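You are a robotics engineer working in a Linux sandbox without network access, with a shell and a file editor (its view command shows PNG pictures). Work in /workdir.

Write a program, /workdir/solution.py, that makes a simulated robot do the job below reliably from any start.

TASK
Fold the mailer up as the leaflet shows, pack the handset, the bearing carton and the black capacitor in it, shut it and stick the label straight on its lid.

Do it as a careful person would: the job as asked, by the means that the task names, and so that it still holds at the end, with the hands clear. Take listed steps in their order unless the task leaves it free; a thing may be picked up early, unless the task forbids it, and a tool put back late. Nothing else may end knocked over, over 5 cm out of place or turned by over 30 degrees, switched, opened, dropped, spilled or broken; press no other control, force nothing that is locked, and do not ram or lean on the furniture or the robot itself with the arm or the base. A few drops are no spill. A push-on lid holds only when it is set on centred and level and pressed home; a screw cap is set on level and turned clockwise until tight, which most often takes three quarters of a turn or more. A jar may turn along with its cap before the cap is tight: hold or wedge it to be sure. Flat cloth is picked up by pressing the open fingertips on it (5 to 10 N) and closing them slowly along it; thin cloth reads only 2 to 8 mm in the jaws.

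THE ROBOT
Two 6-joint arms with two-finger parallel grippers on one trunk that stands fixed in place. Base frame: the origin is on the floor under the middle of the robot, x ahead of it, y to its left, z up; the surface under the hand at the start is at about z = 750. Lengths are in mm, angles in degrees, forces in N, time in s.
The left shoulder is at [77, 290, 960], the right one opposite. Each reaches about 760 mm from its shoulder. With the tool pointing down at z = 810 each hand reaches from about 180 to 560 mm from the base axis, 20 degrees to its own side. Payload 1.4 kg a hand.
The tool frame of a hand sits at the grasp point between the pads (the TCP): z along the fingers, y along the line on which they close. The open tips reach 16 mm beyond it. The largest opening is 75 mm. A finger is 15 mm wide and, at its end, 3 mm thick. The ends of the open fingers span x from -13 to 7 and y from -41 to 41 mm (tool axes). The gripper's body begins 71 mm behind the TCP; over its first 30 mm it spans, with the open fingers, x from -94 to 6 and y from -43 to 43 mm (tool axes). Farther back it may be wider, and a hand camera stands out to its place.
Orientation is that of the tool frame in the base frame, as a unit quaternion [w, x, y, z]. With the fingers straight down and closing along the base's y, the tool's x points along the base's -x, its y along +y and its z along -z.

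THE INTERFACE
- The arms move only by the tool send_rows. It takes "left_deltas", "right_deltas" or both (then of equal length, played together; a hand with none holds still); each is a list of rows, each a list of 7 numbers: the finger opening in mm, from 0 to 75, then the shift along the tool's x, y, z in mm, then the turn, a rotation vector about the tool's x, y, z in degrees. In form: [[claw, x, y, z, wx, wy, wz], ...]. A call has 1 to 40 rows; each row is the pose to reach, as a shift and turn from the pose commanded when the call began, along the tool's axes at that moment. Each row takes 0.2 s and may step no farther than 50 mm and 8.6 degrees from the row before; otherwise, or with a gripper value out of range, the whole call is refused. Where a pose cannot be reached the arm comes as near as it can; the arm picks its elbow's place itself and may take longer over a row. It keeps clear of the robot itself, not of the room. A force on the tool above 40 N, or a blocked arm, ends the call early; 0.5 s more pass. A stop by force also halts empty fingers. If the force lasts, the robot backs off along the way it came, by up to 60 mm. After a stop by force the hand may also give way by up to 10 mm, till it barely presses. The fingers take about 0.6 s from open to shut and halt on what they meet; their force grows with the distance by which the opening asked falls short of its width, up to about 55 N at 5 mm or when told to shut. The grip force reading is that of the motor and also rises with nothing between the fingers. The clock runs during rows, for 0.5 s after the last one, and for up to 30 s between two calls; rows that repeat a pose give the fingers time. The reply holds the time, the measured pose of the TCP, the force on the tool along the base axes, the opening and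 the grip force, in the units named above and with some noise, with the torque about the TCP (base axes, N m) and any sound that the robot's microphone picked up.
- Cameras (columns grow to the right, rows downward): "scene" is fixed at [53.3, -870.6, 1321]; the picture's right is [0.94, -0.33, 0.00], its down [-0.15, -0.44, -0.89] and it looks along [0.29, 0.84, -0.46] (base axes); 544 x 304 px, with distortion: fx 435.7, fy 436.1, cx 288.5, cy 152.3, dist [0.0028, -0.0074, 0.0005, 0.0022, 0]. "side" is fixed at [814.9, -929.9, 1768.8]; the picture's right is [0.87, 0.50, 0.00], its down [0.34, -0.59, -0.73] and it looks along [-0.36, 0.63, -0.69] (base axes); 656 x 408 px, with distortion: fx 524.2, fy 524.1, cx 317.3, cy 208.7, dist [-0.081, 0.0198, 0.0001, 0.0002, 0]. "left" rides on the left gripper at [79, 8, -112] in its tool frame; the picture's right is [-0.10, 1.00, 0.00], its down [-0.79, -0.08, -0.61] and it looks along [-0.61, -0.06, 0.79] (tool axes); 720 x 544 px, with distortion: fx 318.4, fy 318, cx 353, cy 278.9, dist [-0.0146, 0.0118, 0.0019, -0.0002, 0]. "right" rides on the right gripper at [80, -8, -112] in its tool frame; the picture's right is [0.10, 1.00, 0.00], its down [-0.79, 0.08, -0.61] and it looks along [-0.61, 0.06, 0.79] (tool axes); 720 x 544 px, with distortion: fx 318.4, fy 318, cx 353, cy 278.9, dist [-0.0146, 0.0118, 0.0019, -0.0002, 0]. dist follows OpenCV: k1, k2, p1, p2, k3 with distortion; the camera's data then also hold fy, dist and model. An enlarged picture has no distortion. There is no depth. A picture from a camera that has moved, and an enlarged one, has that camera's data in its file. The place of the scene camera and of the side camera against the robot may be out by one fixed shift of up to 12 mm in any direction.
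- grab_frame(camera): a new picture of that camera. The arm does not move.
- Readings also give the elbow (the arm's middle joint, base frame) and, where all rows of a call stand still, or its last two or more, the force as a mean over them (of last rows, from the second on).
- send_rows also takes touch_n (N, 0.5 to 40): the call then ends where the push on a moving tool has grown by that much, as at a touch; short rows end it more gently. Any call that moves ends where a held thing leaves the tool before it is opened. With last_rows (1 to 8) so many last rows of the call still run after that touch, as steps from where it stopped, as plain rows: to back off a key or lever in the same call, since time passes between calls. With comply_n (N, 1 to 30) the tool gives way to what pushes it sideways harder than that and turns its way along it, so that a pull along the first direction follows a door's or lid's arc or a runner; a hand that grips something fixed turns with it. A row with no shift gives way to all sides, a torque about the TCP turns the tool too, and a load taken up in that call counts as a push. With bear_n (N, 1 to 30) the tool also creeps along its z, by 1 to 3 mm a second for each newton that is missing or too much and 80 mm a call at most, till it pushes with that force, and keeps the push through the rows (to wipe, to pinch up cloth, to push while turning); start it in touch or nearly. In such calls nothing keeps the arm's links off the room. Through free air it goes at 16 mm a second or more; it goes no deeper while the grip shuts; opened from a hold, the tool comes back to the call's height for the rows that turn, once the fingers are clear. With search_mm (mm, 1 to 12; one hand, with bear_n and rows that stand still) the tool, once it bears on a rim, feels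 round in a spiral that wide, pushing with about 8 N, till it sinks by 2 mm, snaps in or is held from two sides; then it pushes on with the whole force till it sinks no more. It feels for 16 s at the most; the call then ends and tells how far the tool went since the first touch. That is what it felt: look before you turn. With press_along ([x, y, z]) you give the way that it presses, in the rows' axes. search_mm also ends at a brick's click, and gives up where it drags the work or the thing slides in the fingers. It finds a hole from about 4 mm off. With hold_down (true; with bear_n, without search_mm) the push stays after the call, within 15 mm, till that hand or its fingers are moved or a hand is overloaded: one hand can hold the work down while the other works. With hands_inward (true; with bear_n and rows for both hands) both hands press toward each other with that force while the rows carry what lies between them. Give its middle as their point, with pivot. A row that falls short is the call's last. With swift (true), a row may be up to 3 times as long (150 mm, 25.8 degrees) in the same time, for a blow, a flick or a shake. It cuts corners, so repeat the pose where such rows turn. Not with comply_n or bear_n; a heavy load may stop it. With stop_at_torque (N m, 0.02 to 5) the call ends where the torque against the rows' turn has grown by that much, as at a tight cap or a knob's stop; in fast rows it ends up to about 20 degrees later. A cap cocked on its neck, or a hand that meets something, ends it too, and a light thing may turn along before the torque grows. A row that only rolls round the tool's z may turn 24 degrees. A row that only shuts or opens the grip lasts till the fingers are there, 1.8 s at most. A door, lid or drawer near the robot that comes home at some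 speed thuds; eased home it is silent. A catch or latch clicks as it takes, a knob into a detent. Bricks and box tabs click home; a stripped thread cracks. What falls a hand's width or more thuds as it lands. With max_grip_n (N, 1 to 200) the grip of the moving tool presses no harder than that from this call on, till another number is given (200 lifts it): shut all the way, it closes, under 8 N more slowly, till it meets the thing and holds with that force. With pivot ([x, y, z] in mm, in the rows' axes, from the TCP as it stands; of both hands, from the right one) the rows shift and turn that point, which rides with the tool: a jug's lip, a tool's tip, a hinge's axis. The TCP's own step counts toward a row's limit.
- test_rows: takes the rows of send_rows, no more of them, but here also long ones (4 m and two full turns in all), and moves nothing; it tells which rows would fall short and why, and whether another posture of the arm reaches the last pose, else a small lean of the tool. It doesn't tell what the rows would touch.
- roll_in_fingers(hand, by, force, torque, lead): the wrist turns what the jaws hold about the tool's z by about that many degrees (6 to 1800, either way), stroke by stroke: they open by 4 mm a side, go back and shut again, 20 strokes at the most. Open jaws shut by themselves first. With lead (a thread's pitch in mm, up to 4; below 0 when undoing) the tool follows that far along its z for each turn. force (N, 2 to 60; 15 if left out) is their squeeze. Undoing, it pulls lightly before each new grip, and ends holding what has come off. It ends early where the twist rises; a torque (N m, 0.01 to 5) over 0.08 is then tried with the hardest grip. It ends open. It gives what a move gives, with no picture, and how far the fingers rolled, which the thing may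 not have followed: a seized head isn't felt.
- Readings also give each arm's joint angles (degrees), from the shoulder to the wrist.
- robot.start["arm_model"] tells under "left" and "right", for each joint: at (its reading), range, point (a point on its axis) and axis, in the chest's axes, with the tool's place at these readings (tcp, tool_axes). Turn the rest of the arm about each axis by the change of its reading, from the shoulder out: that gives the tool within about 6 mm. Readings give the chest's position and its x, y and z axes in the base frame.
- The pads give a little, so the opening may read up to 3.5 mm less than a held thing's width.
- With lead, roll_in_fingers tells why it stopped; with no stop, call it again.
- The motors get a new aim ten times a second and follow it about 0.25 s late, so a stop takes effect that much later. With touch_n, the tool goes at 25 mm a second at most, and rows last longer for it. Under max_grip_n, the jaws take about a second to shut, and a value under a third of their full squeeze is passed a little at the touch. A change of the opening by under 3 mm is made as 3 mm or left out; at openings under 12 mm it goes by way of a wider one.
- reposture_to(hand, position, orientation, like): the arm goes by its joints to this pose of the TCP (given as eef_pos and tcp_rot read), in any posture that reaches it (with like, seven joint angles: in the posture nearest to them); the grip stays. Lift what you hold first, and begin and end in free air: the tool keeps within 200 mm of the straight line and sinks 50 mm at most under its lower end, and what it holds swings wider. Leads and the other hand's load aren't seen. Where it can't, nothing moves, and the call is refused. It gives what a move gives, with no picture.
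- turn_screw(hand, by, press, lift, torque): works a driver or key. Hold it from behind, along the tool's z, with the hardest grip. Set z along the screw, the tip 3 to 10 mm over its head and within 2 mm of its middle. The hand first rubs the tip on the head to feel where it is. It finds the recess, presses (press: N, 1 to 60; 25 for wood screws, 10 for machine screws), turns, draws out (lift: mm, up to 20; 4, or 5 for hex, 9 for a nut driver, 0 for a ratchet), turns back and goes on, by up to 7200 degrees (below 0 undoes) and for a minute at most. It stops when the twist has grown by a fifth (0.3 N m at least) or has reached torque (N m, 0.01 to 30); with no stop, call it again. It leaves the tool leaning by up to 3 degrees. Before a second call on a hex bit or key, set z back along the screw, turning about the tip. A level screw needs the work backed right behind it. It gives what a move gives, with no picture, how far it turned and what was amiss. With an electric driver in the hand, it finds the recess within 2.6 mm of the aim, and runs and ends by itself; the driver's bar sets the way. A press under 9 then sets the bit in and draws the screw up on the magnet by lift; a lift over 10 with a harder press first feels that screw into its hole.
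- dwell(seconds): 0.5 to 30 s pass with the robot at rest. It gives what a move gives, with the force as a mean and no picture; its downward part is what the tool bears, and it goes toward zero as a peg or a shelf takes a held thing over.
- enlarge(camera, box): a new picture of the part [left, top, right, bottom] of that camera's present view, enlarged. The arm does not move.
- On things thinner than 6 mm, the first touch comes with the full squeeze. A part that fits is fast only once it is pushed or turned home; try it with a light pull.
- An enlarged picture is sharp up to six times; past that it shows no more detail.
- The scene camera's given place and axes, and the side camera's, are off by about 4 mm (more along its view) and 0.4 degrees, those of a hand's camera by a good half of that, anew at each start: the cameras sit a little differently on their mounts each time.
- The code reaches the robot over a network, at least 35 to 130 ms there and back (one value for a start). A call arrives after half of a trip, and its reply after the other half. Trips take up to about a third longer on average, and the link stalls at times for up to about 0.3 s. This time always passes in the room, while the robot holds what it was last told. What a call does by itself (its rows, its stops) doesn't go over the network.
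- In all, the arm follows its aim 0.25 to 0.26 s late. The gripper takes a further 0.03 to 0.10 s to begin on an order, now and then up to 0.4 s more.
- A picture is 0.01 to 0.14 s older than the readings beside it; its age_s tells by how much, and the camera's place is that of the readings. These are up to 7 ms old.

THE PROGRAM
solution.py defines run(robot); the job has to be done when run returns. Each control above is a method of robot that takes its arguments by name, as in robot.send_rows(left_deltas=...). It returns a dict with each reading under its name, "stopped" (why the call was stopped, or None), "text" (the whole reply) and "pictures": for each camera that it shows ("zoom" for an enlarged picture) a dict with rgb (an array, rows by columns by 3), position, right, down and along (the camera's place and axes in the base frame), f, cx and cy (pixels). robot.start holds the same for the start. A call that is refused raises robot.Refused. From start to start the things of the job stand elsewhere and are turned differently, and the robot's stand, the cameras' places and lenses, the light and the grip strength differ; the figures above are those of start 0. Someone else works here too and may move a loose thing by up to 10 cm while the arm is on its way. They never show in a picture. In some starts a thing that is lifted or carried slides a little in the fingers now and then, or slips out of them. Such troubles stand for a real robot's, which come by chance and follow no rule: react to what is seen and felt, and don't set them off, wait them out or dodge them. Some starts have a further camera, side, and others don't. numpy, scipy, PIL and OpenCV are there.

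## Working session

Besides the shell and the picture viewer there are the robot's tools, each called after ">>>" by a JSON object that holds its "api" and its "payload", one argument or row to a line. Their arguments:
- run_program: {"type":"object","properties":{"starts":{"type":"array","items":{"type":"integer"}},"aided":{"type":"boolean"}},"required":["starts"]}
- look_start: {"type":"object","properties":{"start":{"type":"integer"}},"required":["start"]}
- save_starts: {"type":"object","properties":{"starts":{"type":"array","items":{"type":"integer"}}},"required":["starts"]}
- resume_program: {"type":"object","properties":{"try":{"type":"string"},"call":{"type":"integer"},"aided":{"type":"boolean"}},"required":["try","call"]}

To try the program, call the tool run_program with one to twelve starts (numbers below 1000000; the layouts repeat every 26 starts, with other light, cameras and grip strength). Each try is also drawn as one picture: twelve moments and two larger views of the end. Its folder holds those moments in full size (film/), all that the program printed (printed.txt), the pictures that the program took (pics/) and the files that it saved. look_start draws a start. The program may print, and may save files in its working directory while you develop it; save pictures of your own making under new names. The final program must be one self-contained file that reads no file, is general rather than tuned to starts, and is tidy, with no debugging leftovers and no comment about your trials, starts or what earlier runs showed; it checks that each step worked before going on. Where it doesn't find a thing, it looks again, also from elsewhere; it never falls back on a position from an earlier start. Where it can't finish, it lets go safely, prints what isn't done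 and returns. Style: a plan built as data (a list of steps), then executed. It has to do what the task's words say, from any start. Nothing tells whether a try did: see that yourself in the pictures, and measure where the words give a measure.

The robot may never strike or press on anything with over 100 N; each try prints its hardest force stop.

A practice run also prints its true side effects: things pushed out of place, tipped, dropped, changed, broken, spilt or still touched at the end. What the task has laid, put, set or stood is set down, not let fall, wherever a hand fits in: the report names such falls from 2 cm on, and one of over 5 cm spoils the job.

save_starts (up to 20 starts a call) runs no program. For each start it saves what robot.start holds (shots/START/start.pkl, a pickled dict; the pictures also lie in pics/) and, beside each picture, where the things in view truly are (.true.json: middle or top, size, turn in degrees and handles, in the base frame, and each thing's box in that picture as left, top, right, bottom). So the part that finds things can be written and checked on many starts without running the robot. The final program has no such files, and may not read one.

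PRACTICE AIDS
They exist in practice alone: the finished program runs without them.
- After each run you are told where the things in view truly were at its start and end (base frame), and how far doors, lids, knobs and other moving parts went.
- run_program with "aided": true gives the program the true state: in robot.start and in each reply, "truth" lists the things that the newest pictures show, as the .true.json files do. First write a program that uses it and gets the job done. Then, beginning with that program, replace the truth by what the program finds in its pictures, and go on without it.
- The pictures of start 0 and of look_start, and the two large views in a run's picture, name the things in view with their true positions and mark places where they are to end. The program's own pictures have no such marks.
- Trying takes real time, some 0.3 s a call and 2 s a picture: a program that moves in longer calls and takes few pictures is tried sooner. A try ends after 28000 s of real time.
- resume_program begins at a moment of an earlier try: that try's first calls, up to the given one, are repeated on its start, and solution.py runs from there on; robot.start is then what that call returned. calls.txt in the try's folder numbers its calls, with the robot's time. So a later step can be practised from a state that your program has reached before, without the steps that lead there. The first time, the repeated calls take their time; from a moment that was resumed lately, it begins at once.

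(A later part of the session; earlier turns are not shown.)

```bash
cd /workdir && cat sol/40_vision.py sol/30_mailer.py
```

```text
# ---------------------------------------------------------------------------- pictures

BOARD_TINT = np.array([-0.29, 0.07])    # log(red / green), log(green / blue)
MAP_X, MAP_Y = (60, 900), (-620, 620)


def camera_pose(picture):
    axes = np.array([picture['right'], picture['down'], picture['along']]).T
    return pose(picture['position'], Rotation.from_matrix(axes).as_matrix())


class View:
    """A picture, its camera, and which pixels show card, board, white, blue and black."""

    def __init__(self, picture, camera=None, doubt=(1.0, 0.2)):
        self.camera = camera_pose(picture) if camera is None else camera
        self.doubt = doubt
        self.focal = np.array([picture['f'], picture.get('fy', picture['f'])])
        self.centre = np.array([picture['cx'], picture['cy']])
        self.lens = picture.get('dist', np.zeros(5))
        self.rgb = cv2.GaussianBlur(picture['rgb'].astype(np.float32), (0, 0), 0.7)
        self.size = np.array(self.rgb.shape[1::-1])
        self.clear = np.ones(self.rgb.shape[:2], np.uint8)
        logs = np.log(self.rgb + 4)
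        tint = logs[..., :2] - logs[..., 1:]
        bright = self.rgb[..., 1]
        green = (tint[..., 0] < -0.18) & (abs(tint[..., 1] - BOARD_TINT[1]) < 0.17) & (bright > 50)
        level = 108.0
        if green.mean() > 0.02:
            tint -= np.median(tint[green], axis=0) - BOARD_TINT
            level = np.median(bright[green])
        a, b = tint[..., 0], tint[..., 1]
        brown = (a + b > 0.22) & (a > 0)
        self.card = brown & (bright > 0.4 * level)
        self.board = (a < -0.15) & (abs(b - BOARD_TINT[1]) < 0.2) & (bright > 0.35 * level)
        self.white = (abs(a) < 0.13) & (abs(a + b) < 0.2) & (bright > 1.35 * level)
        self.blue = b < -0.2
        self.thing = ~self.board & ~(brown & (bright > 0.22 * level))
        self.dark = (bright < 0.8 * level) & self.thing & ~self.blue

    def project(self, points):
        """Pixels of points in the base frame; far off the picture for what is out of sight."""
        local = apply(inv(self.camera), points)
        x, y = (local[..., :2] / np.maximum(local[..., 2:], 5)).clip(-2, 2).T
        k1, k2, p1, p2 = self.lens[:4]
        r2 = x * x + y * y
        radial = 1 + k1 * r2 + k2 * r2 * r2
        bent = np.array([x * radial + 2 * p1 * x * y + p2 * (r2 + 2 * x * x),
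                         y * radial + p1 * (r2 + 2 * y * y) + 2 * p2 * x * y]).T
        return bent * self.focal + self.centre

    def sample(self, image, pixels):
        return map_coordinates(image, [pixels[..., 1], pixels[..., 0]], order=1, output=np.float32)

    def sees(self, points):
        return self.sample(self.clear, self.project(points)) > 0.99

    def hide(self, solids):
        """Leave out what these convex solids cover."""
        for solid in solids:
            if apply(inv(self.camera), solid)[:, 2].min() > 12:
                hull = cv2.convexHull(self.project(solid).round().astype(np.int32))
                cv2.fillConvexPoly(self.clear, hull, 0)
                cv2.polylines(self.clear, [hull], True, 0, 5)

    def within(self, outline):
        """The part of this view that lies inside a polygon."""
        part = copy(self)
        points = np.vstack([spaced(a, b, 20) for a, b in zip(outline, np.roll(outline, -1, 0))])
        part.clear = self.clear & cv2.fillPoly(np.zeros_like(self.clear), [self.project(points).round().astype(np.int32)], 1)
        return part

    def plan(self, image, z, step):
        """An image laid onto a level plane; rows run along x and columns along y."""
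        xs, ys = np.arange(*MAP_X, step), np.arange(*MAP_Y, step)
        grid = np.stack([*np.meshgrid(xs, ys, indexing='ij'), np.full((len(xs), len(ys)), z)], -1)
        pixels = self.project(grid.reshape(-1, 3)).reshape(len(xs), len(ys), 2).astype(np.float32)
        return cv2.remap(image.astype(np.float32) * self.clear, pixels, None, cv2.INTER_LINEAR)


def match_outlines(evidence, step, outlines, yaws, rim):
    """Where on a plan the outlines cover most evidence, with least on a rim around them: score, x, y and yaw."""
    half = int((max(np.linalg.norm(outline, axis=1).max() for outline in outlines) + rim) / step) + 2
    matches = []
    for yaw in yaws:
        shape = np.zeros((2 * half + 1, 2 * half + 1), np.uint8)
        for outline in outlines:
            cells = (outline @ rz(yaw).T)[:, 1::-1] / step + half
            cv2.fillPoly(shape, [cells.round().astype(np.int32)], 1)
        template = 2.0 * shape - cv2.dilate(shape, np.ones((2 * (rim // step) + 1,) * 2))
        scores = cv2.filter2D(evidence, -1, template.astype(np.float32), borderType=cv2.BORDER_CONSTANT) / shape.sum()
        i, j = np.unravel_index(scores.argmax(), scores.shape)
        matches.append((scores[i, j], MAP_X[0] + i * step, MAP_Y[0] + j * step, yaw))
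    return max(matches)


def find_blank(views, yaws, step=5):
    """The rough place of the flat blank, from matching its shape to what looks like card."""
    evidence = sum(v.plan(v.card * 1.0 - v.board, BOARD_Z, step) for v in views).clip(-1, 1)
    score, *place = match_outlines(evidence, step, OUTLINES.values(), yaws, 20)
    return lying(*place) if score > 0.2 else None


def expected_edges(view, mailer):
    """The mailer's edges that a view should show: points, pixels, outward normals, panel, card behind."""
    eye = view.camera[:3, 3]
    points, beyond, panels = [], [], []
    for k, (name, T) in enumerate(mailer.poses.items()):
        local, outward = panel_edges(name)
        facing = unit(apply(inv(T), eye) - local.mean(0))[2]
        if abs(facing) > 0.1:
            local = local + UP * np.sign(facing) * CARD / 2
            points.append(apply(T, local))
            beyond.append(apply(T, local + 3.5 * outward))
            panels.append(np.full(len(local), k))
    points, beyond, panels = np.vstack(points), np.vstack(beyond), np.concatenate(panels)
    keep = view.sees(points)
    points, beyond, panels = points[keep], beyond[keep], panels[keep]
    index = np.arange(len(points))
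    faces = np.array([T[:3, 2] for T in mailer.poses.values()])
    shares = mailer.hits(eye, points)
    shares[panels, index] = np.inf
    behind = mailer.hits(eye, beyond)
    backed = np.isfinite(behind.min(0))
    alike = abs((faces[behind.argmin(0)] * faces[panels]).sum(1)) > 0.9
    keep = (shares.min(0) > 0.992) & ~(backed & alike)
    pixels = view.project(points)
    along = view.project(points + np.cross(beyond - points, faces[panels]) / 3.5) - pixels
    normals = along[:, ::-1] * (1, -1) / (np.linalg.norm(along, axis=1)[:, None] + 1e-9)
    normals *= np.sign(((view.project(beyond) - pixels) * normals).sum(1))[:, None]
    return [part[keep] for part in (points, pixels, normals, panels, backed)]


def edge_strengths(view, pixels, normals, backed, offsets):
    """How much each spot along each normal looks like the edge of a panel."""
    spots = pixels[:, None] + offsets[None, :, None] * normals[:, None]
    ahead = normals[:, None] * 0.75
    jump = [view.sample(view.rgb[..., c], spots + ahead) - view.sample(view.rgb[..., c], spots - ahead) for c in range(3)]
    inner = view.sample(view.card, spots - 4 * ahead) > 0.5
    outer = view.sample(view.card, spots + 4 * ahead) > 0.5
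    clear = view.sample(view.clear, spots + 4 * ahead) > 0.99
    return np.linalg.norm(jump, axis=0) * (inner & clear & (outer == backed[:, None]))


def fit_mailer(views, mailer, floor_doubt, angle_doubt, radii=(12, 8, 5, 3, 3)):
    """Fit the mailer and the cameras to the edges in the views.

    floor_doubt is (shift x, y, z, turn x, y, z); angle_doubt names the creases that may have moved.
    Returns the mailer and the share of its edges that were found.
    """
    names = list(angle_doubt)
    doubt = np.r_[floor_doubt, [angle_doubt[n] for n in names], np.repeat([v.doubt for v in views], 3, axis=1).ravel()]
    moves = np.array([[n in lineage(panel) for n in names] for panel in PANELS], float)
    total = np.zeros(len(doubt))
    for radius in radii:
        rows, misses, weights = [], [], []
        for k, view in enumerate(views):
            points, pixels, normals, panels, backed = expected_edges(view, mailer)
            offsets = np.arange(-radius, radius + 0.1, 0.5)
            strength = edge_strengths(view, pixels, normals, backed, offsets)
            peak = (np.minimum(strength, 40 + 0.2 * strength) * (1 - 0.4 * (offsets / radius) ** 2)).argmax(1)
            peak = peak.clip(1, len(offsets) - 2)
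            before, top, after = (strength[np.arange(len(peak)), peak + d] for d in (-1, 0, 1))
            misses.append(offsets[peak] + (0.25 * (before - after) / np.minimum(before - 2 * top + after, -1e-3)).clip(-0.5, 0.5))
            weights.append((top > 9) * np.where(backed, 0.5, 1.0))
            pull = np.array([((view.project(points + d) - pixels) * normals).sum(1) for d in np.eye(3)]).T
            twist = lambda centre: np.radians(np.cross(points - centre, pull))
            row = np.zeros((len(points), len(doubt)))
            row[:, :6] = np.c_[pull, twist(mailer.floor[:3, 3])]
            for i, name in enumerate(names):
                centre, axis = mailer.hinge(name)
                row[:, 6 + i] = twist(centre) @ axis * moves[panels, i]
            first = 6 + len(names) + 6 * k
            row[:, first:first + 6] = -np.c_[pull, twist(view.camera[:3, 3])]
            rows.append(row)
        rows, misses, weights = np.vstack(rows), np.concatenate(misses), np.concatenate(weights)
        step = np.zeros(len(doubt))
        for scale in np.geomspace(radius, radius / 5, 6):
            weighted = rows.T * weights / (1 + ((rows @ step - misses) / scale) ** 2) / max(1, radius / 4) ** 2
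            certainty = weighted @ rows + np.diag(doubt ** -2.0)
            step = np.linalg.solve(certainty, weighted @ misses - total / doubt ** 2)
        total += step
        mailer = mailer.moved(pose(step[:3]) @ about(mailer.floor[:3, 3], turn(step[3:6])))
        mailer = mailer.folded({n: mailer.angles[n] + d for n, d in zip(names, step[6:])})
        for view, d in zip(views, step[6 + len(names):].reshape(-1, 6)):
            view.camera = pose(d[:3]) @ about(view.camera[:3, 3], turn(d[3:])) @ view.camera
    found = (weights > 0) & (abs(rows @ step - misses) < 1.5)
    return mailer, found.sum() / max(len(found), 100)


def silhouette_score(view, mailer, step=4):
    """Pixels of card less pixels of other things that the mailer would cover."""
    cover = np.zeros(view.clear[::step, ::step].shape, np.uint8)
    pixels = view.project(np.vstack([apply(T, OUTLINES[name]) for name, T in mailer.poses.items()]))
    ends = np.cumsum([len(outline) for outline in OUTLINES.values()])
    for polygon in np.split((pixels * 8 / step).astype(np.int32), ends[:-1]):
        cv2.fillPoly(cover, [polygon], 1, shift=3)
    card, clear = view.card[::step, ::step], view.clear[::step, ::step]
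    size = (np.linalg.norm(view.camera[:3, 3] - mailer.floor[:3, 3]) / view.focal[0]) ** 2
    return size * np.sum((2.0 * card - 1)[(cover & clear) > 0])


def track_mailer(views, mailer, floor_doubt, angle_doubt):
    """Fit the mailer roughly by its silhouette and then finely by its edges."""
    names = list(angle_doubt)
    doubt = np.r_[floor_doubt, [angle_doubt[n] for n in names]]
    loose = np.flatnonzero(doubt > 1)

    def changed(values):
        step = np.zeros(len(doubt))
        step[loose] = values
        moved = mailer.moved(pose(step[:3]) @ about(mailer.floor[:3, 3], turn(step[3:6])))
        return moved.folded({n: mailer.angles[n] + d for n, d in zip(names, step[6:])})

    def score(values):
        guess = changed(values)
        return sum(silhouette_score(view, guess) for view in views) - 2 * np.sum((values / doubt[loose]) ** 2)

    start = np.zeros(len(loose))
    for k in np.flatnonzero((loose >= 6) & (doubt[loose] >= 10)):
        start = max((start + share * doubt[loose[k]] * np.eye(len(loose))[k] for share in np.arange(-5, 2.1, 0.5)), key=score)
    rough = changed(climb(score, start, doubt[loose], 3)[0])
    return fit_mailer(views, rough, floor_doubt, angle_doubt)


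def fingertip_shift(views, arm):
    """How far the camera sits from its nominal mount, by where it shows the open fingertips."""
    view = views[0]
    brightest = np.max([v.rgb[..., 1] for v in views], axis=0)
    tips = np.array([(5, -arm.width / 2 - 1.9, 16), (5, arm.width / 2 + 1.9, 16)])
    expect = lambda shift: view.project(apply(view.camera @ inv(pose(shift) @ arm.mount), tips))
    seen = []
    for u, v in expect(np.zeros(3)).round().astype(int):
        window = brightest[v - 25:v + 25, u - 25:u + 25]
        ground = np.median(window[:8])
        dark = ((ground - window) / (ground - 40)).clip(0, 1)
        dark[dark < 0.25] = 0
        widths = dark.sum(1)
        row = np.argmax(widths > 2.5)
        if ground < 130 or row == 0:
            return None
        below = dark[row + 1:row + 4].sum(0)
        seen.append((u - 25 + below @ np.arange(50) / below.sum(),
                     v - 25 + row - (widths[row] - 2.5) / (widths[row] - widths[row - 1])))
    fit = least_squares(lambda shift: (expect(shift) - seen).ravel(), np.zeros(3))
    return fit.x if abs(fit.fun).max() < 1.2 and abs(fit.x).max() < 9 else None


ARM_DOUBT = np.array([1, 1, 1, 3, 3, 3, 10, 10, 10, 0.7, 0.7, 2.5, 2.5, 2.5, 0.25, 0.25, 0.25])


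def calibrate(arms, sightings, shifts, blank):
    """Fit the arms' errors and the blank's place to where the hand cameras saw themselves."""
    sightings = [(arms[hand], q, sag(hand, q), seen) for hand, q, seen in sightings]

    def misfit(x):
        floor = lying(*x[:3])
        out = [x[3:] / np.tile(ARM_DOUBT, 2)]
        for arm, errors in zip(arms.values(), x[3:].reshape(2, -1)):
            arm.errors = errors
            if shifts.get(arm.hand) is not None:
                out.append((errors[11:14] - shifts[arm.hand]) / 0.4)
        for arm, q, bend, seen in sightings:
            e = arm.errors
            camera = arm.foot() @ forward(arm.hand, q + e[:6] + bend) @ pose(e[11:14]) @ arm.mount
            off = inv(camera @ pose(rotation=turn(e[14:]))) @ floor @ seen
            out += [off[:3, 3] / 0.8, np.degrees((off - off.T)[[2, 0, 1], [1, 2, 0]]) / 2 / 0.15]
        return np.concatenate(out)

    start = np.r_[blank[:2, 3], yaw_of(blank), arms['left'].errors, arms['right'].errors]
    x = least_squares(misfit, start, loss='soft_l1', f_scale=2, max_nfev=25).x
    return lying(*x[:3]), np.median(abs(misfit(x)[34:]))


ITEMS = {'handset': ((88, 36, 17), 'white'), 'bearing carton': ((44, 44, 17), 'blue'),
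         'black capacitor': ((55, 30, 18), 'dark')}
LABEL, LABEL_Z = 100.0, BOARD_Z + 75
FEEDER = ((-27, 93), (-59, 59), (-75, -0.5))    # as seen from the label's middle
BOARD_DEPTH = 440
WALL_GAP = 150      # a wall may stand so far beyond the board's left end


def solid_of(size, T):
    """The corners of a block that stands on this pose."""
    return apply(T, corners((-size[0] / 2, size[0] / 2), (-size[1] / 2, size[1] / 2), (0, size[2])))


def match_solid(views, colour, solid):
    """How well the outline of a convex solid parts its colour from the rest, from 0 to 1."""
    scores = []
    for view in views:
        hull = cv2.convexHull(view.project(solid).astype(np.float32))[:, 0]
        sides = np.roll(hull, -1, 0) - hull
        lengths = np.linalg.norm(sides, axis=1) + 1e-6
        outward = sides[:, ::-1] * (1, -1) / lengths[:, None]
        spots = hull[:, None, None] + np.linspace(0.1, 0.9, 9)[:, None, None] * sides[:, None, None]
        across = np.array([0.7, 1.5, 3, 5])[:, None] * outward[:, None, None]
        image = getattr(view, colour)
        clear = view.sample(view.clear, spots + across) * view.sample(view.clear, spots - across)
        contrast = (view.sample(image, spots - across) - view.sample(image, spots + across)) * clear
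        scores.append([(contrast.mean((1, 2)) @ lengths) / lengths.sum(), (clear.mean((1, 2)) @ lengths) / lengths.sum()])
    contrast, seen = np.sum(scores, axis=0)
    return contrast / max(seen, 0.8)


def find_block(views, colour, size, z, allowed, least_colour=0.15, step=3):
    """The pose of a block that stands at height z, and how well its outline matches; glare may hide most of its colour."""
    kind = 'thing' if size[2] else colour
    plans = lambda name: np.array([view.plan(getattr(view, name), z + 0.8 * size[2], step) for view in views])
    share = lambda name: plans(name).sum(0) / np.maximum(plans('clear').sum(0), 1)
    tone = plans(colour).max(0)
    grid = np.meshgrid(np.arange(*MAP_X, step), np.arange(*MAP_Y, step), indexing='ij')
    evidence = np.where(allowed(*grid), (tone + share(kind)) / 2, 0) - (share('board') + share('card')) / 3
    outline = corners((-size[0] / 2, size[0] / 2), (-size[1] / 2, size[1] / 2), (0,))[[0, 1, 3, 2]]
    found = [(0.0, None, 0.0)]
    for _ in range(4):
        score, x, y, yaw = match_outlines(evidence, step, [outline], range(-90, 90, 10), 12)
        covered = np.hypot(grid[0] - x, grid[1] - y) < size[1] / 2
        evidence[covered] = -1
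        if score > 0 and allowed(x, y) and tone[covered].mean() >= least_colour:
            T, match = refind_block(views, size, pose((x, y, z), rz(yaw)), kind, 6)
            found.append((match + tone[covered].mean() / 2, T, match))
    return max(found, key=lambda entry: entry[0])[1:]


def refind_block(views, size, T, colour='thing', doubt=16):
    """The pose of a block that is about where it should be, and how well it matches."""
    place = lambda p: T @ pose((p[0], p[1], 0), rz(p[2]))
    score = lambda p: match_solid(views, colour, solid_of(size, place(p)))
    shifts = spaced(-doubt, doubt, 8)
    found, value = climb(score, max(product(shifts, shifts, (-14, 0, 14)), key=score), (4, 4, 6), 5)
    return place(found), value


def find_board_end(view):
    """The farthest y at which the board is seen."""
    return MAP_Y[0] + 3 * np.flatnonzero(view.plan(view.board, BOARD_Z, 3).sum(0) > 20).max(initial=0)


def find_board_edge(views, y):
    """The x of the board's near edge around y."""
    found = []
    for view in views:
        board, clear = view.plan(view.board, BOARD_Z, 1.5), view.plan(view.clear & ~view.card, BOARD_Z, 1.5)
        columns = slice(int((y - 300 - MAP_Y[0]) / 1.5), int((y + 300 - MAP_Y[0]) / 1.5))
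        board, clear = board[:, columns], clear[:, columns]
        rise = cv2.filter2D(board, -1, np.r_[-np.ones(6), 0, np.ones(6)][:, None]) / 6
        rise *= cv2.erode(clear, np.ones((13, 1))) > 0.99
        rise *= np.cumsum(board, axis=0) < 8
        found += [row for row, value in zip(rise.argmax(0), rise.max(0)) if value > 0.8]
    return MAP_X[0] + 1.5 * (np.median(found) + 0.5) if len(found) > 40 else None
# ---------------------------------------------------------------------------- the mailer's build

BOARD_Z = 762.0
CARD = 1.6
SIDES = {'left': 1, 'right': -1}


def mirrored(points):
    return [(x, -y) for x, y in points[::-1]]


def build_panels():
    """The flat blank, x toward the lid: name -> (parent, point on the crease, fold axis, outline)."""
    notch = [(-118 + 10.5 * np.sin(a), -10.5 * np.cos(a)) for a in np.linspace(0, np.pi, 7)]
    corner = [(263 + 22 * np.sin(a), 51 + 22 * np.cos(a)) for a in np.linspace(0, np.pi / 2, 5)]
    ear = [(58, 83.3), (58.2, 131), (62.1, 135), (101, 135), (114.8, 110.6), (116.4, 83.3)]
    wing = [(121, 77.5), (121.7, 86.4), (125.6, 96), (131.3, 104.1), (139, 111.8), (152.5, 121.8),
            (166.7, 130.8), (204.8, 130.8), (223.3, 77.5)]
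    panels = {
        'floor': (None, (0, 0), (0, 0), [(-56, -86), (-56, 86), (56, 86), (56, -86)]),
        'front': ('floor', (-56, 0), (0, 1), [(-56, 83.3), (-56, -83.3), (-118, -83.3)] + notch + [(-118, 83.3)]),
        'back': ('floor', (56, 0), (0, -1), [(56, -83.3), (56, 83.3), (118, 83.3), (118, -83.3)]),
        'lid': ('back', (118, 0), (0, -1), [(118, -77.5), (118, 77.5), (228.3, 77.5), (228.3, -77.5)]),
        'tuck': ('lid', (228.3, 0), (0, -1), [(228.3, -73), (228.3, 73)] + corner + mirrored(corner)),
    }
    for side, s in SIDES.items():
        for name, parent, crease, outline in (
                ('front ear', 'front', 83.3, [(-x, y) for x, y in ear[::-1]]),
                ('back ear', 'back', 83.3, ear),
                ('outer', 'floor', 86, [(-57, 86), (-57, 147.6), (57, 147.6), (57, 86)]),
                ('top', side + ' outer', 147.8, [(-53.7, 147.8), (-53.7, 152.6), (53.7, 152.6), (53.7, 147.8)]),
                ('inner', side + ' top', 152.6, [(-53.7, 152.6), (-51, 212.6), (51, 212.6), (53.7, 152.6)]),
                ('wing', 'lid', 77.5, wing)):
            panels[f'{side} {name}'] = (parent, (0, s * crease), (s, 0), outline if s > 0 else mirrored(outline))
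    return {name: (parent, np.array([*point, 0.0]), np.array([*axis, 0.0]), np.array(outline, float))
            for name, (parent, point, axis, outline) in panels.items()}


PANELS = build_panels()
OUTLINES = {name: np.c_[panel[3], np.zeros(len(panel[3]))] for name, panel in PANELS.items()}
CREASES = [name for name in PANELS if name != 'floor']


def lineage(name):
    """The creases between the floor and a panel."""
    return [] if name == 'floor' else lineage(PANELS[name][0]) + [name]


@lru_cache(maxsize=None)
def panel_edges(name):
    """Points along a panel's outline and the outward direction at each."""
    outline = PANELS[name][3]
    points, outward = [], []
    for a, b in zip(outline, np.roll(outline, -1, 0)):
        count = int(np.linalg.norm(b - a) / 5)
        if count:
            normal = unit((a[1] - b[1], b[0] - a[0]))
            if inside(outline, ((a + b) / 2 + 0.3 * normal)[None])[0]:
                normal = -normal
            points += [(*(a + (b - a) * (k + 0.5) / count), 0) for k in range(count)]
            outward += [(*normal, 0)] * count
    return np.array(points), np.array(outward)


@lru_cache(maxsize=None)
def panel_cloud(name):
    outline = PANELS[name][3]
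    low, high = outline.min(0), outline.max(0)
    grid = corners(np.arange(low[0] + 6, high[0], 11), np.arange(low[1] + 6, high[1], 11), (0,)).reshape(-1, 3)
    return np.vstack([OUTLINES[name], panel_edges(name)[0], grid[inside(outline, grid)]])


class Mailer:
    """Where the mailer's floor is and how far each crease is folded."""

    def __init__(self, floor, angles=None):
        self.floor = floor
        self.angles = {name: 0.0 for name in CREASES} | (angles or {})
        self.poses = {'floor': floor}
        for name in CREASES:
            parent, point, axis, _ = PANELS[name]
            self.poses[name] = self.poses[parent] @ about(point, turn(axis * self.angles[name]))

    def folded(self, angles):
        return Mailer(self.floor, self.angles | angles)

    def moved(self, motion):
        return Mailer(motion @ self.floor, self.angles)

    def level(self):
        return Mailer(lying(*self.floor[:2, 3], self.yaw()), self.angles)

    def point(self, panel, x, y, z=0.0):
        """A point given in the coordinates of the flat blank; z is on the inner face."""
        return apply(self.poses[panel], (x, y, z))

    def hinge(self, name):
        _, point, axis, _ = PANELS[name]
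        return apply(self.poses[name], point), self.poses[name][:3, :3] @ axis

    def yaw(self):
        return yaw_of(self.floor)

    def cloud(self, without=()):
        clouds = [apply(T, panel_cloud(name)) for name, T in self.poses.items() if name not in without]
        return np.vstack([NOTHING] + clouds)

    def hits(self, eye, points):
        """How far along each sight line, as a share of the way to its point, each panel is met."""
        shares = np.full((len(PANELS), len(points)), np.inf)
        for k, (name, T) in enumerate(self.poses.items()):
            start, ends = apply(inv(T), eye), apply(inv(T), points)
            share = start[2] / (start[2] - ends[:, 2] + 1e-9)
            met = inside(PANELS[name][3], start + share[:, None] * (ends - start)) & (share > 0)
            shares[k, met] = share[met]
        return shares


def lying(x, y, yaw):
    return pose((x, y, BOARD_Z + CARD / 2), rz(yaw))
```

```bash
cd /workdir && cat sol/50_cell.py
```

```text
# ---------------------------------------------------------------------------- moving and looking

SHELF = block_cloud((120, 172), (-430, 430), (812, 858), 16)
MAST = np.array([30.0, 0.0])
SIGHT = unit((-0.35, 0, 0.94))      # the hand camera's clear line of sight, in the tool frame
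FLAT_ON_BOARD = (8, 8, 0.3, 0.2, 0.2, 3)
HELD_UP = 18                        # fingertips that fall so far short have met something unforeseen


class Cell:
    """The robot, and what it knows of the things before it."""

    def __init__(self, robot):
        self.robot = robot
        self.arms = {hand: Arm(hand) for hand in HANDS}
        self.mailer = None
        self.items = {}
        self.label = None
        self.label_grip = None          # how the right hand holds the label, while it does
        self.labelled = False
        self.edge = None
        self.end = 400.0                # the board reaches at least this far to the left
        self.unseen = block_cloud((200, 700), (-600, 500), (LABEL_Z, LABEL_Z), 25)
        self.fixed = {name: picture for name, picture in robot.start['pictures'].items() if name not in HANDS}
        self.corrections = {}
        self.clicks = 0
        self.note(robot.start)
        for hand, arm in self.arms.items():
            arm.command, arm.goal = read_pose(robot.start, hand), arm.joints
            arm.mount = inv(arm.command) @ camera_pose(robot.start['pictures'][hand])

    def note(self, reply):
        self.clicks += str(reply.get('heard')).count('click')
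        for hand, arm in self.arms.items():
            if hand + '_eef_pos' in reply:
                arm.joints = inverse(hand, read_pose(reply, hand))
                arm.width = reply[hand + '_gripper_width']
                arm.force = np.array(reply[hand + '_ft_force'])
        return reply

    # -- room

    def obstacles(self, hand, mailer=None, without=()):
        """Points on everything that this hand must keep clear of."""
        clouds = [(mailer or self.mailer).cloud(without), self.unseen]
        if 'other hand' not in without:
            clouds.append(self.arms[OTHER[hand]].cloud())
        for name, T in self.items.items():
            if name not in without:
                length, width, height = ITEMS[name][0]
                clouds.append(apply(T, block_cloud((-length / 2, length / 2), (-width / 2, width / 2), (0, height), 9)))
        if self.label is not None:
            clouds.append(apply(self.label, block_cloud(*FEEDER, 12)))
            if 'label' not in without:
                clouds.append(apply(self.label, block_cloud((-50, 50), (-50, 50), (0, 0), 10)))
        return np.vstack(clouds)

    def room(self, hand, q, points, opening=None, touching=False):
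        """How far a hand is from the points, the board, the walls and the robot's stand, up to 30 mm.

        A hand that is to touch something is granted the more, the nearer to its fingertips.
        """
        arm = self.arms[hand]
        frames, shape = arm.frames(q), arm.shape(opening)
        reach = (arm.opening if opening is None else opening) / 2

        def grant(local):
            away = np.linalg.norm(np.c_[local[:, 0] - TIP[0], abs(local[:, 1]) - reach, local[:, 2] - TIP[2]], axis=1)
            return (14 - 0.3 * away).clip(0, None) if touching else 0

        vertices = apply(frames[-1], shape.vertices)
        spheres = link_spheres(frames)
        heights = vertices[:, 2] - BOARD_Z
        rooms = [shape.clearance(frames[-1], points, grant), link_clearance(spheres, points),
                 (heights + grant(shape.vertices) * (heights > -0.5) - 14 * touching * (heights <= -0.5)).min(),
                 self.end + WALL_GAP - max(vertices[:, 1].max(), spheres[:, 1].max() + 40)]
        if vertices[:, 0].min() < 215:
            rooms += [shape.clearance(frames[-1], SHELF), shape.clearance(forward(hand, q), SHELF),
                      np.linalg.norm(vertices[:, :2] - MAST, axis=1).min() - 70,
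                      np.linalg.norm(spheres[:, :2] - MAST, axis=1).min() - 110]
        if self.edge is not None:
            rooms.append((self.edge + BOARD_DEPTH + 0.4 * (vertices[:, 2] - BOARD_Z) - vertices[:, 0]).min())
        return min(rooms)

    def cost(self, hand, T, points, opening, force, other):
        """What speaks against a working pose: little room, little reach, and a command near the other arm's."""
        arm = self.arms[hand]
        q = arm.readings_for(T)
        margin = joint_margin(q)
        room = self.room(hand, q, points, opening, touching=True) if margin > 3 else -np.inf
        if room < -3:
            return np.inf
        sent = link_frames(hand, q + arm.lead_for(T, force) if force.any() else q)
        between = min(arm.shape(opening).clearance(sent[-1], other), link_clearance(link_spheres(sent), other))
        lacks = np.clip([16 - room, 5 - room, 14 - margin, 26 - between], 0, None)
        return lacks ** 2 @ (1 / 6, 3, 1 / 10, 1 / 16) + SIGN[hand] * T[1, 2]

    def refusal(self, hand, poses, forces):
        """The number of the first of these poses that the robot would not go to, or None."""
        arm = self.arms[hand]
        try:
            way = np.array([arm.goal, *self.route(hand, arm.readings_for(poses[0]), self.arms[OTHER[hand]].cloud(), tries=80)])
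        except Trouble:
            return 0
        path = [*np.array([np.interp(np.linspace(0, len(way) - 1, 21), range(len(way)), joint) for joint in way.T]).T[1:],
                *(arm.readings_for(T) + arm.lead_for(T, force) for T, force in zip(poses, forces))]
        rows = np.array([arm.row_to(forward(hand, within_range(q)), 0) for q in path])
        for before, vector in zip(rows[:, 4:], rows[1:, 4:]):
            if before @ vector < -90 ** 2:
                vector -= 360 * unit(vector)
        short = re.search(r'row (\d+): the arm would meet', self.robot.test_rows(**{hand + '_deltas': rows.tolist()})['text'])
        return short and max(0, int(short[1]) - 21)

    def choose(self, hand, options, place, scenes, opening=0, change=None, penalties=0.0, forces=None, steady=2):
        """The tool poses, one for each scene of obstacles, that leave most room and reach.

        place(option, k) gives an option's pose in scene k, or None. The same option serves throughout,
        unless change gives the costs of going from one to another after the steady first ones. With the
        forces that the fingertips will push with, the robot is asked whether it can do so beside the other arm.
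        """
        stay = np.where(np.eye(len(options)), 0, np.inf)
        costs = np.array(np.broadcast_to(penalties, (len(scenes), len(options))), float)
        other = NOTHING if forces is None else self.arms[OTHER[hand]].sent_cloud()
        pushes = np.broadcast_to(ZERO if forces is None else forces, (len(scenes), 3))
        poses = {}
        for _ in range(25):
            total, choices = np.zeros(len(options)), []
            for k, (points, jaws) in enumerate(zip(scenes, np.broadcast_to(opening, len(scenes)))):
                ways = total[:, None] + (stay if change is None or k < steady else change)
                choices.append(ways.argmin(0))
                total = ways.min(0)
                for i in np.flatnonzero(np.isfinite(total + costs[k])):
                    if (k, i) not in poses:
                        T = poses[k, i] = place(options[i], k)
                        costs[k, i] += np.inf if T is None else self.cost(hand, T, points, jaws, pushes[k], other)
                total += costs[k]
            if not np.isfinite(total.min()):
                break
            picks = [total.argmin()]
            for choice in choices[:0:-1]:
                picks.insert(0, choice[picks[0]])
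            chosen = [poses[pick] for pick in enumerate(picks)]
            refused = None if forces is None else self.refusal(hand, chosen, pushes)
            if refused is None:
                return chosen
            for (k, i), T in poses.items():
                if k == refused and T is not None and np.linalg.norm(apply(T, WRIST) - apply(chosen[k], WRIST)) < 30:
                    costs[k, i] = np.inf
        raise Trouble(f'the {hand} hand has no room for its work')

    def route(self, hand, goal, points, wanted=12, tries=500):
        """A path of joint readings from where the arm was sent last to a goal, round the obstacles."""
        arm = self.arms[hand]
        start = arm.goal
        room = lambda q: self.room(hand, q, points)
        ends = [(apply(arm.tool(q), TIP), min(wanted, room(q) - 1)) for q in (start, goal)]

        def free(a, b):
            count = int(max(abs(b - a) * (1, 1, 0.8, 0.6, 0.4, 0.25)) / 1.2) + 1
            for k in sorted(range(1, count + 1), key=lambda k: -(k & -k)):
                q = a + (b - a) * k / count
                tip = apply(arm.tool(q), TIP)
                if room(q) < min([wanted] + [least + 0.1 * np.linalg.norm(tip - end) for end, least in ends]):
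                    return False
            return True

        if free(start, goal):
            return [goal]
        random = np.random.default_rng(0)
        trees = [[[start]], [[goal]]]
        for attempt in range(tries):
            grown, facing = trees[attempt % 2], trees[1 - attempt % 2]
            branch = grown[random.integers(len(grown)) if attempt > 20 else 0]
            T = arm.tool(branch[-1])
            outward = unit(UP - T[:3, 2] + (0, 0.4 * SIGN[hand], 0))
            shift = outward * random.uniform(20, 110) + random.normal(0, 15 + attempt / 8, 3)
            q = arm.readings_for(pose(shift) @ T @ pose(rotation=turn(random.normal(0, 4 + attempt / 20, 3))))
            if joint_margin(q) > 3 and free(branch[-1], q):
                grown.append(branch + [q])
                for far in sorted(facing, key=lambda path: len(path) * 20 + abs(path[-1] - q).sum())[:3]:
                    if free(q, far[-1]):
                        path = grown[-1] + far[::-1]
                        return (path[::-1] if attempt % 2 else path)[1:]
        raise Trouble(f'the {hand} hand finds no way to {np.round(arm.tool(goal)[:3, 3])}')

    # -- motion

    def commands_for(self, hand, path, speed):
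        """The poses to command along a path of (joint readings, lead), and the time at each."""
        arm = self.arms[hand]
        poses = [arm.command]
        for point in path:
            length, angle = gap(forward(hand, arm.goal), forward(hand, point[0]))
            for q, lead in np.linspace((arm.goal, arm.lead), point, int(max(length / 12, angle / 3)) + 2)[1:]:
                arm.heading = np.where(abs(q - arm.goal) > 0.05, np.sign(q - arm.goal), arm.heading)
                arm.goal, arm.lead = q, lead
                poses.append(forward(hand, within_range(q + lead + 0.7 * FRICTION * arm.heading)))
        gaps = np.array([gap(a, b) for a, b in zip(poses, poses[1:])])
        return poses, np.r_[0, np.cumsum(np.maximum(gaps[:, 0] / speed, gaps[:, 1] / min(speed / 2, 40)) + 1e-6)]

    def drive(self, paths, speed=60, wait=0, opening=None, **options):
        """Send hands together along paths of joint readings, at a speed in mm/s; the jaws go evenly to an opening."""
        before = {hand: (arm.lead, arm.opening) for hand, arm in self.arms.items()}
        commands = {hand: self.commands_for(hand, path, speed) for hand, path in paths.items()}
        strides = np.ones(int(np.ceil(max(clock[-1] for _, clock in commands.values()) / 0.2)) + (speed > 80))
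        strides[[0, -1]] = 0.5 if speed > 80 else 1
        progress = np.r_[np.cumsum(strides) / strides.sum(), np.ones(round(wait / 0.2))]
        rows, jaws, count = {}, {}, len(progress)
        for hand, (poses, clock) in commands.items():
            places = np.interp(progress * clock[-1], clock, np.arange(len(poses)))
            rows[hand] = [blend(poses[k], poses[k + 1], p - k) for p in places for k in [min(int(p), len(poses) - 2)]]
            arm = self.arms[hand]
            jaws[hand] = np.interp(progress, (0, 1), (arm.opening, arm.opening if opening is None else opening))
            arm.opening = jaws[hand][-1]
        first = 0
        while first < count:
            last = min([count, first + 40] + [k for hand, poses in rows.items() for k in range(first, count)
                                              if gap(self.arms[hand].command, poses[k])[1] > 165])
            deltas = {hand + '_deltas': list(map(self.arms[hand].row_to, poses[first:last], jaws[hand][first:last]))
                      for hand, poses in rows.items()}
            verdict = self.robot.test_rows(**deltas)['text']
            if 'every row' not in verdict:
                for hand in rows:
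                    arm = self.arms[hand]
                    arm.lead, arm.opening = before[hand]
                    arm.goal = inverse(hand, arm.command) - arm.lead
                raise OutOfReach(verdict[:300])
            reply = self.note(self.robot.send_rows(**deltas, **options))
            for hand, poses in rows.items():
                self.arms[hand].command = poses[last - 1]
                self.arms[hand].adrift |= f'{hand} hand out of reach' in reply['text']
            first = last
            if reply['stopped']:
                for hand, arm in self.arms.items():
                    arm.command, arm.goal, arm.lead = read_pose(reply, hand), arm.joints, np.zeros(6)
                raise (Slip if 'held thing' in reply['stopped'] else Trouble)(reply['stopped'])
        return reply

    def path_through(self, hand, poses, forces=None):
        """Straight lines through true poses; the command leads by what makes the fingertips push with the forces."""
        arm = self.arms[hand]
        path, last, lead = [], arm.target(), arm.lead
        for k, T in enumerate(poses):
            before = lead
            if forces is not None:
                lead = arm.lead_for(T, np.broadcast_to(forces, (len(poses), 3))[k])
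            length, angle = gap(last, T)
            shares = np.linspace(0, 1, int(max(length / 15, angle / 5)) + 2)[1:]
            path += [(arm.readings_for(blend(last, T, share)), before + share * (lead - before)) for share in shares]
            last = T
        return path

    def glide(self, hand, poses, forces=None, speed=60, wait=0, **options):
        """Go in straight lines; where the robot will not lead the hand as far as the forces ask, push less."""
        for share in (1, 0.8, 0.6) if np.any(forces) else ():
            with suppress(OutOfReach):
                return self.drive({hand: self.path_through(hand, poses, share * np.array(forces))}, speed, wait, **options)
        return self.drive({hand: self.path_through(hand, poses, None if forces is None else 0.4 * np.array(forces))}, speed, wait, **options)

    def wait(self, seconds):
        self.note(self.robot.dwell(seconds=seconds))

    def miss(self, hand):
        """From where the fingertips are to where they were sent."""
        arm = self.arms[hand]
        return apply(arm.target(), TIP) - arm.tip()

    def settle(self, hand, within=1.0, tries=2):
        """Command beyond the goal by what the soft joints fall short."""
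        arm = self.arms[hand]
        for _ in range(tries):
            miss = np.linalg.norm(self.miss(hand))
            if miss < within:
                break
            if miss > HELD_UP:
                raise Trouble(f'the {hand} hand is held up by something')
            self.drive({hand: [(arm.goal, arm.lead + arm.goal - arm.joints)]})

    def push_force(self, hand, direction):
        """The force along a direction that it takes to make up what the fingertips fall short."""
        torques = joint_torques(hand, self.arms[hand].goal, direction)
        return self.miss(hand) @ direction / (1000 * (torques ** 2 / STIFFNESS).sum())

    def grip(self, hand, opening, force=200, wait=0.6):
        arm = self.arms[hand]
        arm.opening = opening
        self.drive({hand: [(arm.goal, arm.lead)]}, wait=wait, max_grip_n=force)
        return arm.width

    def travel(self, hand, T, opening=None, speed=200, without=()):
        """Go through free air to a pose; the fingers take their opening on the way."""
        arm = self.arms[hand]
        final = arm.opening if opening is None else opening
        widest = max(arm.opening, final)
        for wanted in (12, 28):
            try:
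                arm.opening = widest
                path = self.route(hand, arm.readings_for(T), self.obstacles(hand, without=without), wanted)
                arm.opening = final
                self.drive({hand: [(q, np.zeros(6)) for q in path]}, speed)
                break
            except OutOfReach:
                if wanted > 12:
                    raise
        if arm.adrift:
            arm.command, arm.adrift = forward(hand, arm.joints + FRICTION * arm.heading), False
            self.drive({hand: [(arm.goal, arm.lead)]})

    def touches(self, hand):
        tip = apply(self.arms[hand].target(), TIP)
        return np.linalg.norm(self.mailer.cloud() - tip, axis=1).min() < 14

    def pinches(self, hand):
        return self.arms[hand].opening == 0 and self.arms[hand].width > 0.6

    def approach(self, hand, T, opening=None, **options):
        """Go up to the mailer and, unless the other hand holds it, make sure that it is still there."""
        self.travel(hand, T, opening, **options)
        if not self.touches(OTHER[hand]):
            believed = self.mailer
            self.look([hand], floor_doubt=(10, 10, 0.3, 0.2, 0.2, 4))
            if np.greater(gap(believed.floor, self.mailer.floor), (9, 5)).any():
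                raise Trouble('the mailer has moved')
            self.mailer = believed

    # -- sight

    def view(self, camera, focus=None):
        """A new picture with the arms left out of it; a fixed camera is enlarged on some points, or on the mailer."""
        if camera in HANDS:
            picture = self.note(self.robot.grab_frame(camera=camera))['pictures'][camera]
            strain = abs(self.arms[camera].lead).max()      # a hand that presses is bent more than its readings tell
            view = View(picture, self.arms[camera].camera(), (1 + 0.4 * strain, 0.2 + 0.1 * strain))
        else:
            whole = View(self.fixed[camera])
            pixels = whole.project(self.mailer.cloud() if focus is None else focus)
            half = whole.size * min(0.5, ((np.ptp(pixels, axis=0) / 2 + 22) / whole.size).max())
            middle = ((pixels.min(0) + pixels.max(0)) / 2).clip(half, whole.size - half)
            box = [float(v) for v in (*(middle - half), *(middle + half))]
            picture = self.note(self.robot.enlarge(camera=camera, box=box))['pictures']['zoom']
            view = View(picture, self.corrections.get(camera, np.eye(4)) @ camera_pose(picture), (1.0, 0.08))
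        for hand, arm in self.arms.items():
            frames = arm.frames(arm.joints)
            view.hide([apply(frames[-1], part) for part in arm.shape(arm.width).parts])
            if hand != camera:
                joints = [F[:3, 3] for F in frames[:5]] + [link_spheres(frames)[0]]
                ball = corners((-36, 36), (-36, 36), (-36, 36))
                view.hide([np.vstack([ball + a, ball + b]) for a, b in zip(joints[1:], joints[2:])])
        return view

    def vantage(self, hand, target, distance=260, heading=None, lean=20, mailer=None, beside=NOTHING):
        """The nearest pose from which a hand's camera looks at a target, leaning about so."""
        arm = self.arms[hand]
        points = np.vstack([self.obstacles(hand, mailer), beside])
        wish = aim(-40 * SIGN[hand] if heading is None else heading, lean, 0)[:, 2]
        options = []
        for h, l, s in product(range(-180, 180, 30), (0, 15, 30, 45, 60), range(-180, 180, 30)):
            R = aim(h, l, s)
            off = np.degrees(np.arccos(min(1, R @ SIGHT @ wish)))
            if off < 35 and (l or not h):
                for far in (distance, distance + 50):
                    q = arm.readings_for(at(target - far * R @ SIGHT, R, arm.mount[:3, 3]))
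                    options.append((2 * off + 0.4 * (far - distance) + 0.5 * abs(q - arm.goal).max(), q))
        for _, q in sorted(options, key=lambda option: option[0]):
            if joint_margin(q) > 4 and self.room(hand, q, points) > 22:
                return arm.tool(q)
        raise Trouble(f'the {hand} hand cannot look at {np.round(target)}')

    def look(self, cameras, angle_doubt=None, floor_doubt=FLAT_ON_BOARD):
        """Measure the mailer anew; angle_doubt names the creases that may have moved."""
        views = [self.view(camera) for camera in (*cameras, *self.corrections)]
        believed = self.mailer.level() if floor_doubt[2] <= 1 else self.mailer
        mailer, share = track_mailer(views, believed, floor_doubt, angle_doubt or {})
        if share < 0.4:
            raise Trouble('the mailer is not where it should be')
        self.mailer = mailer
```

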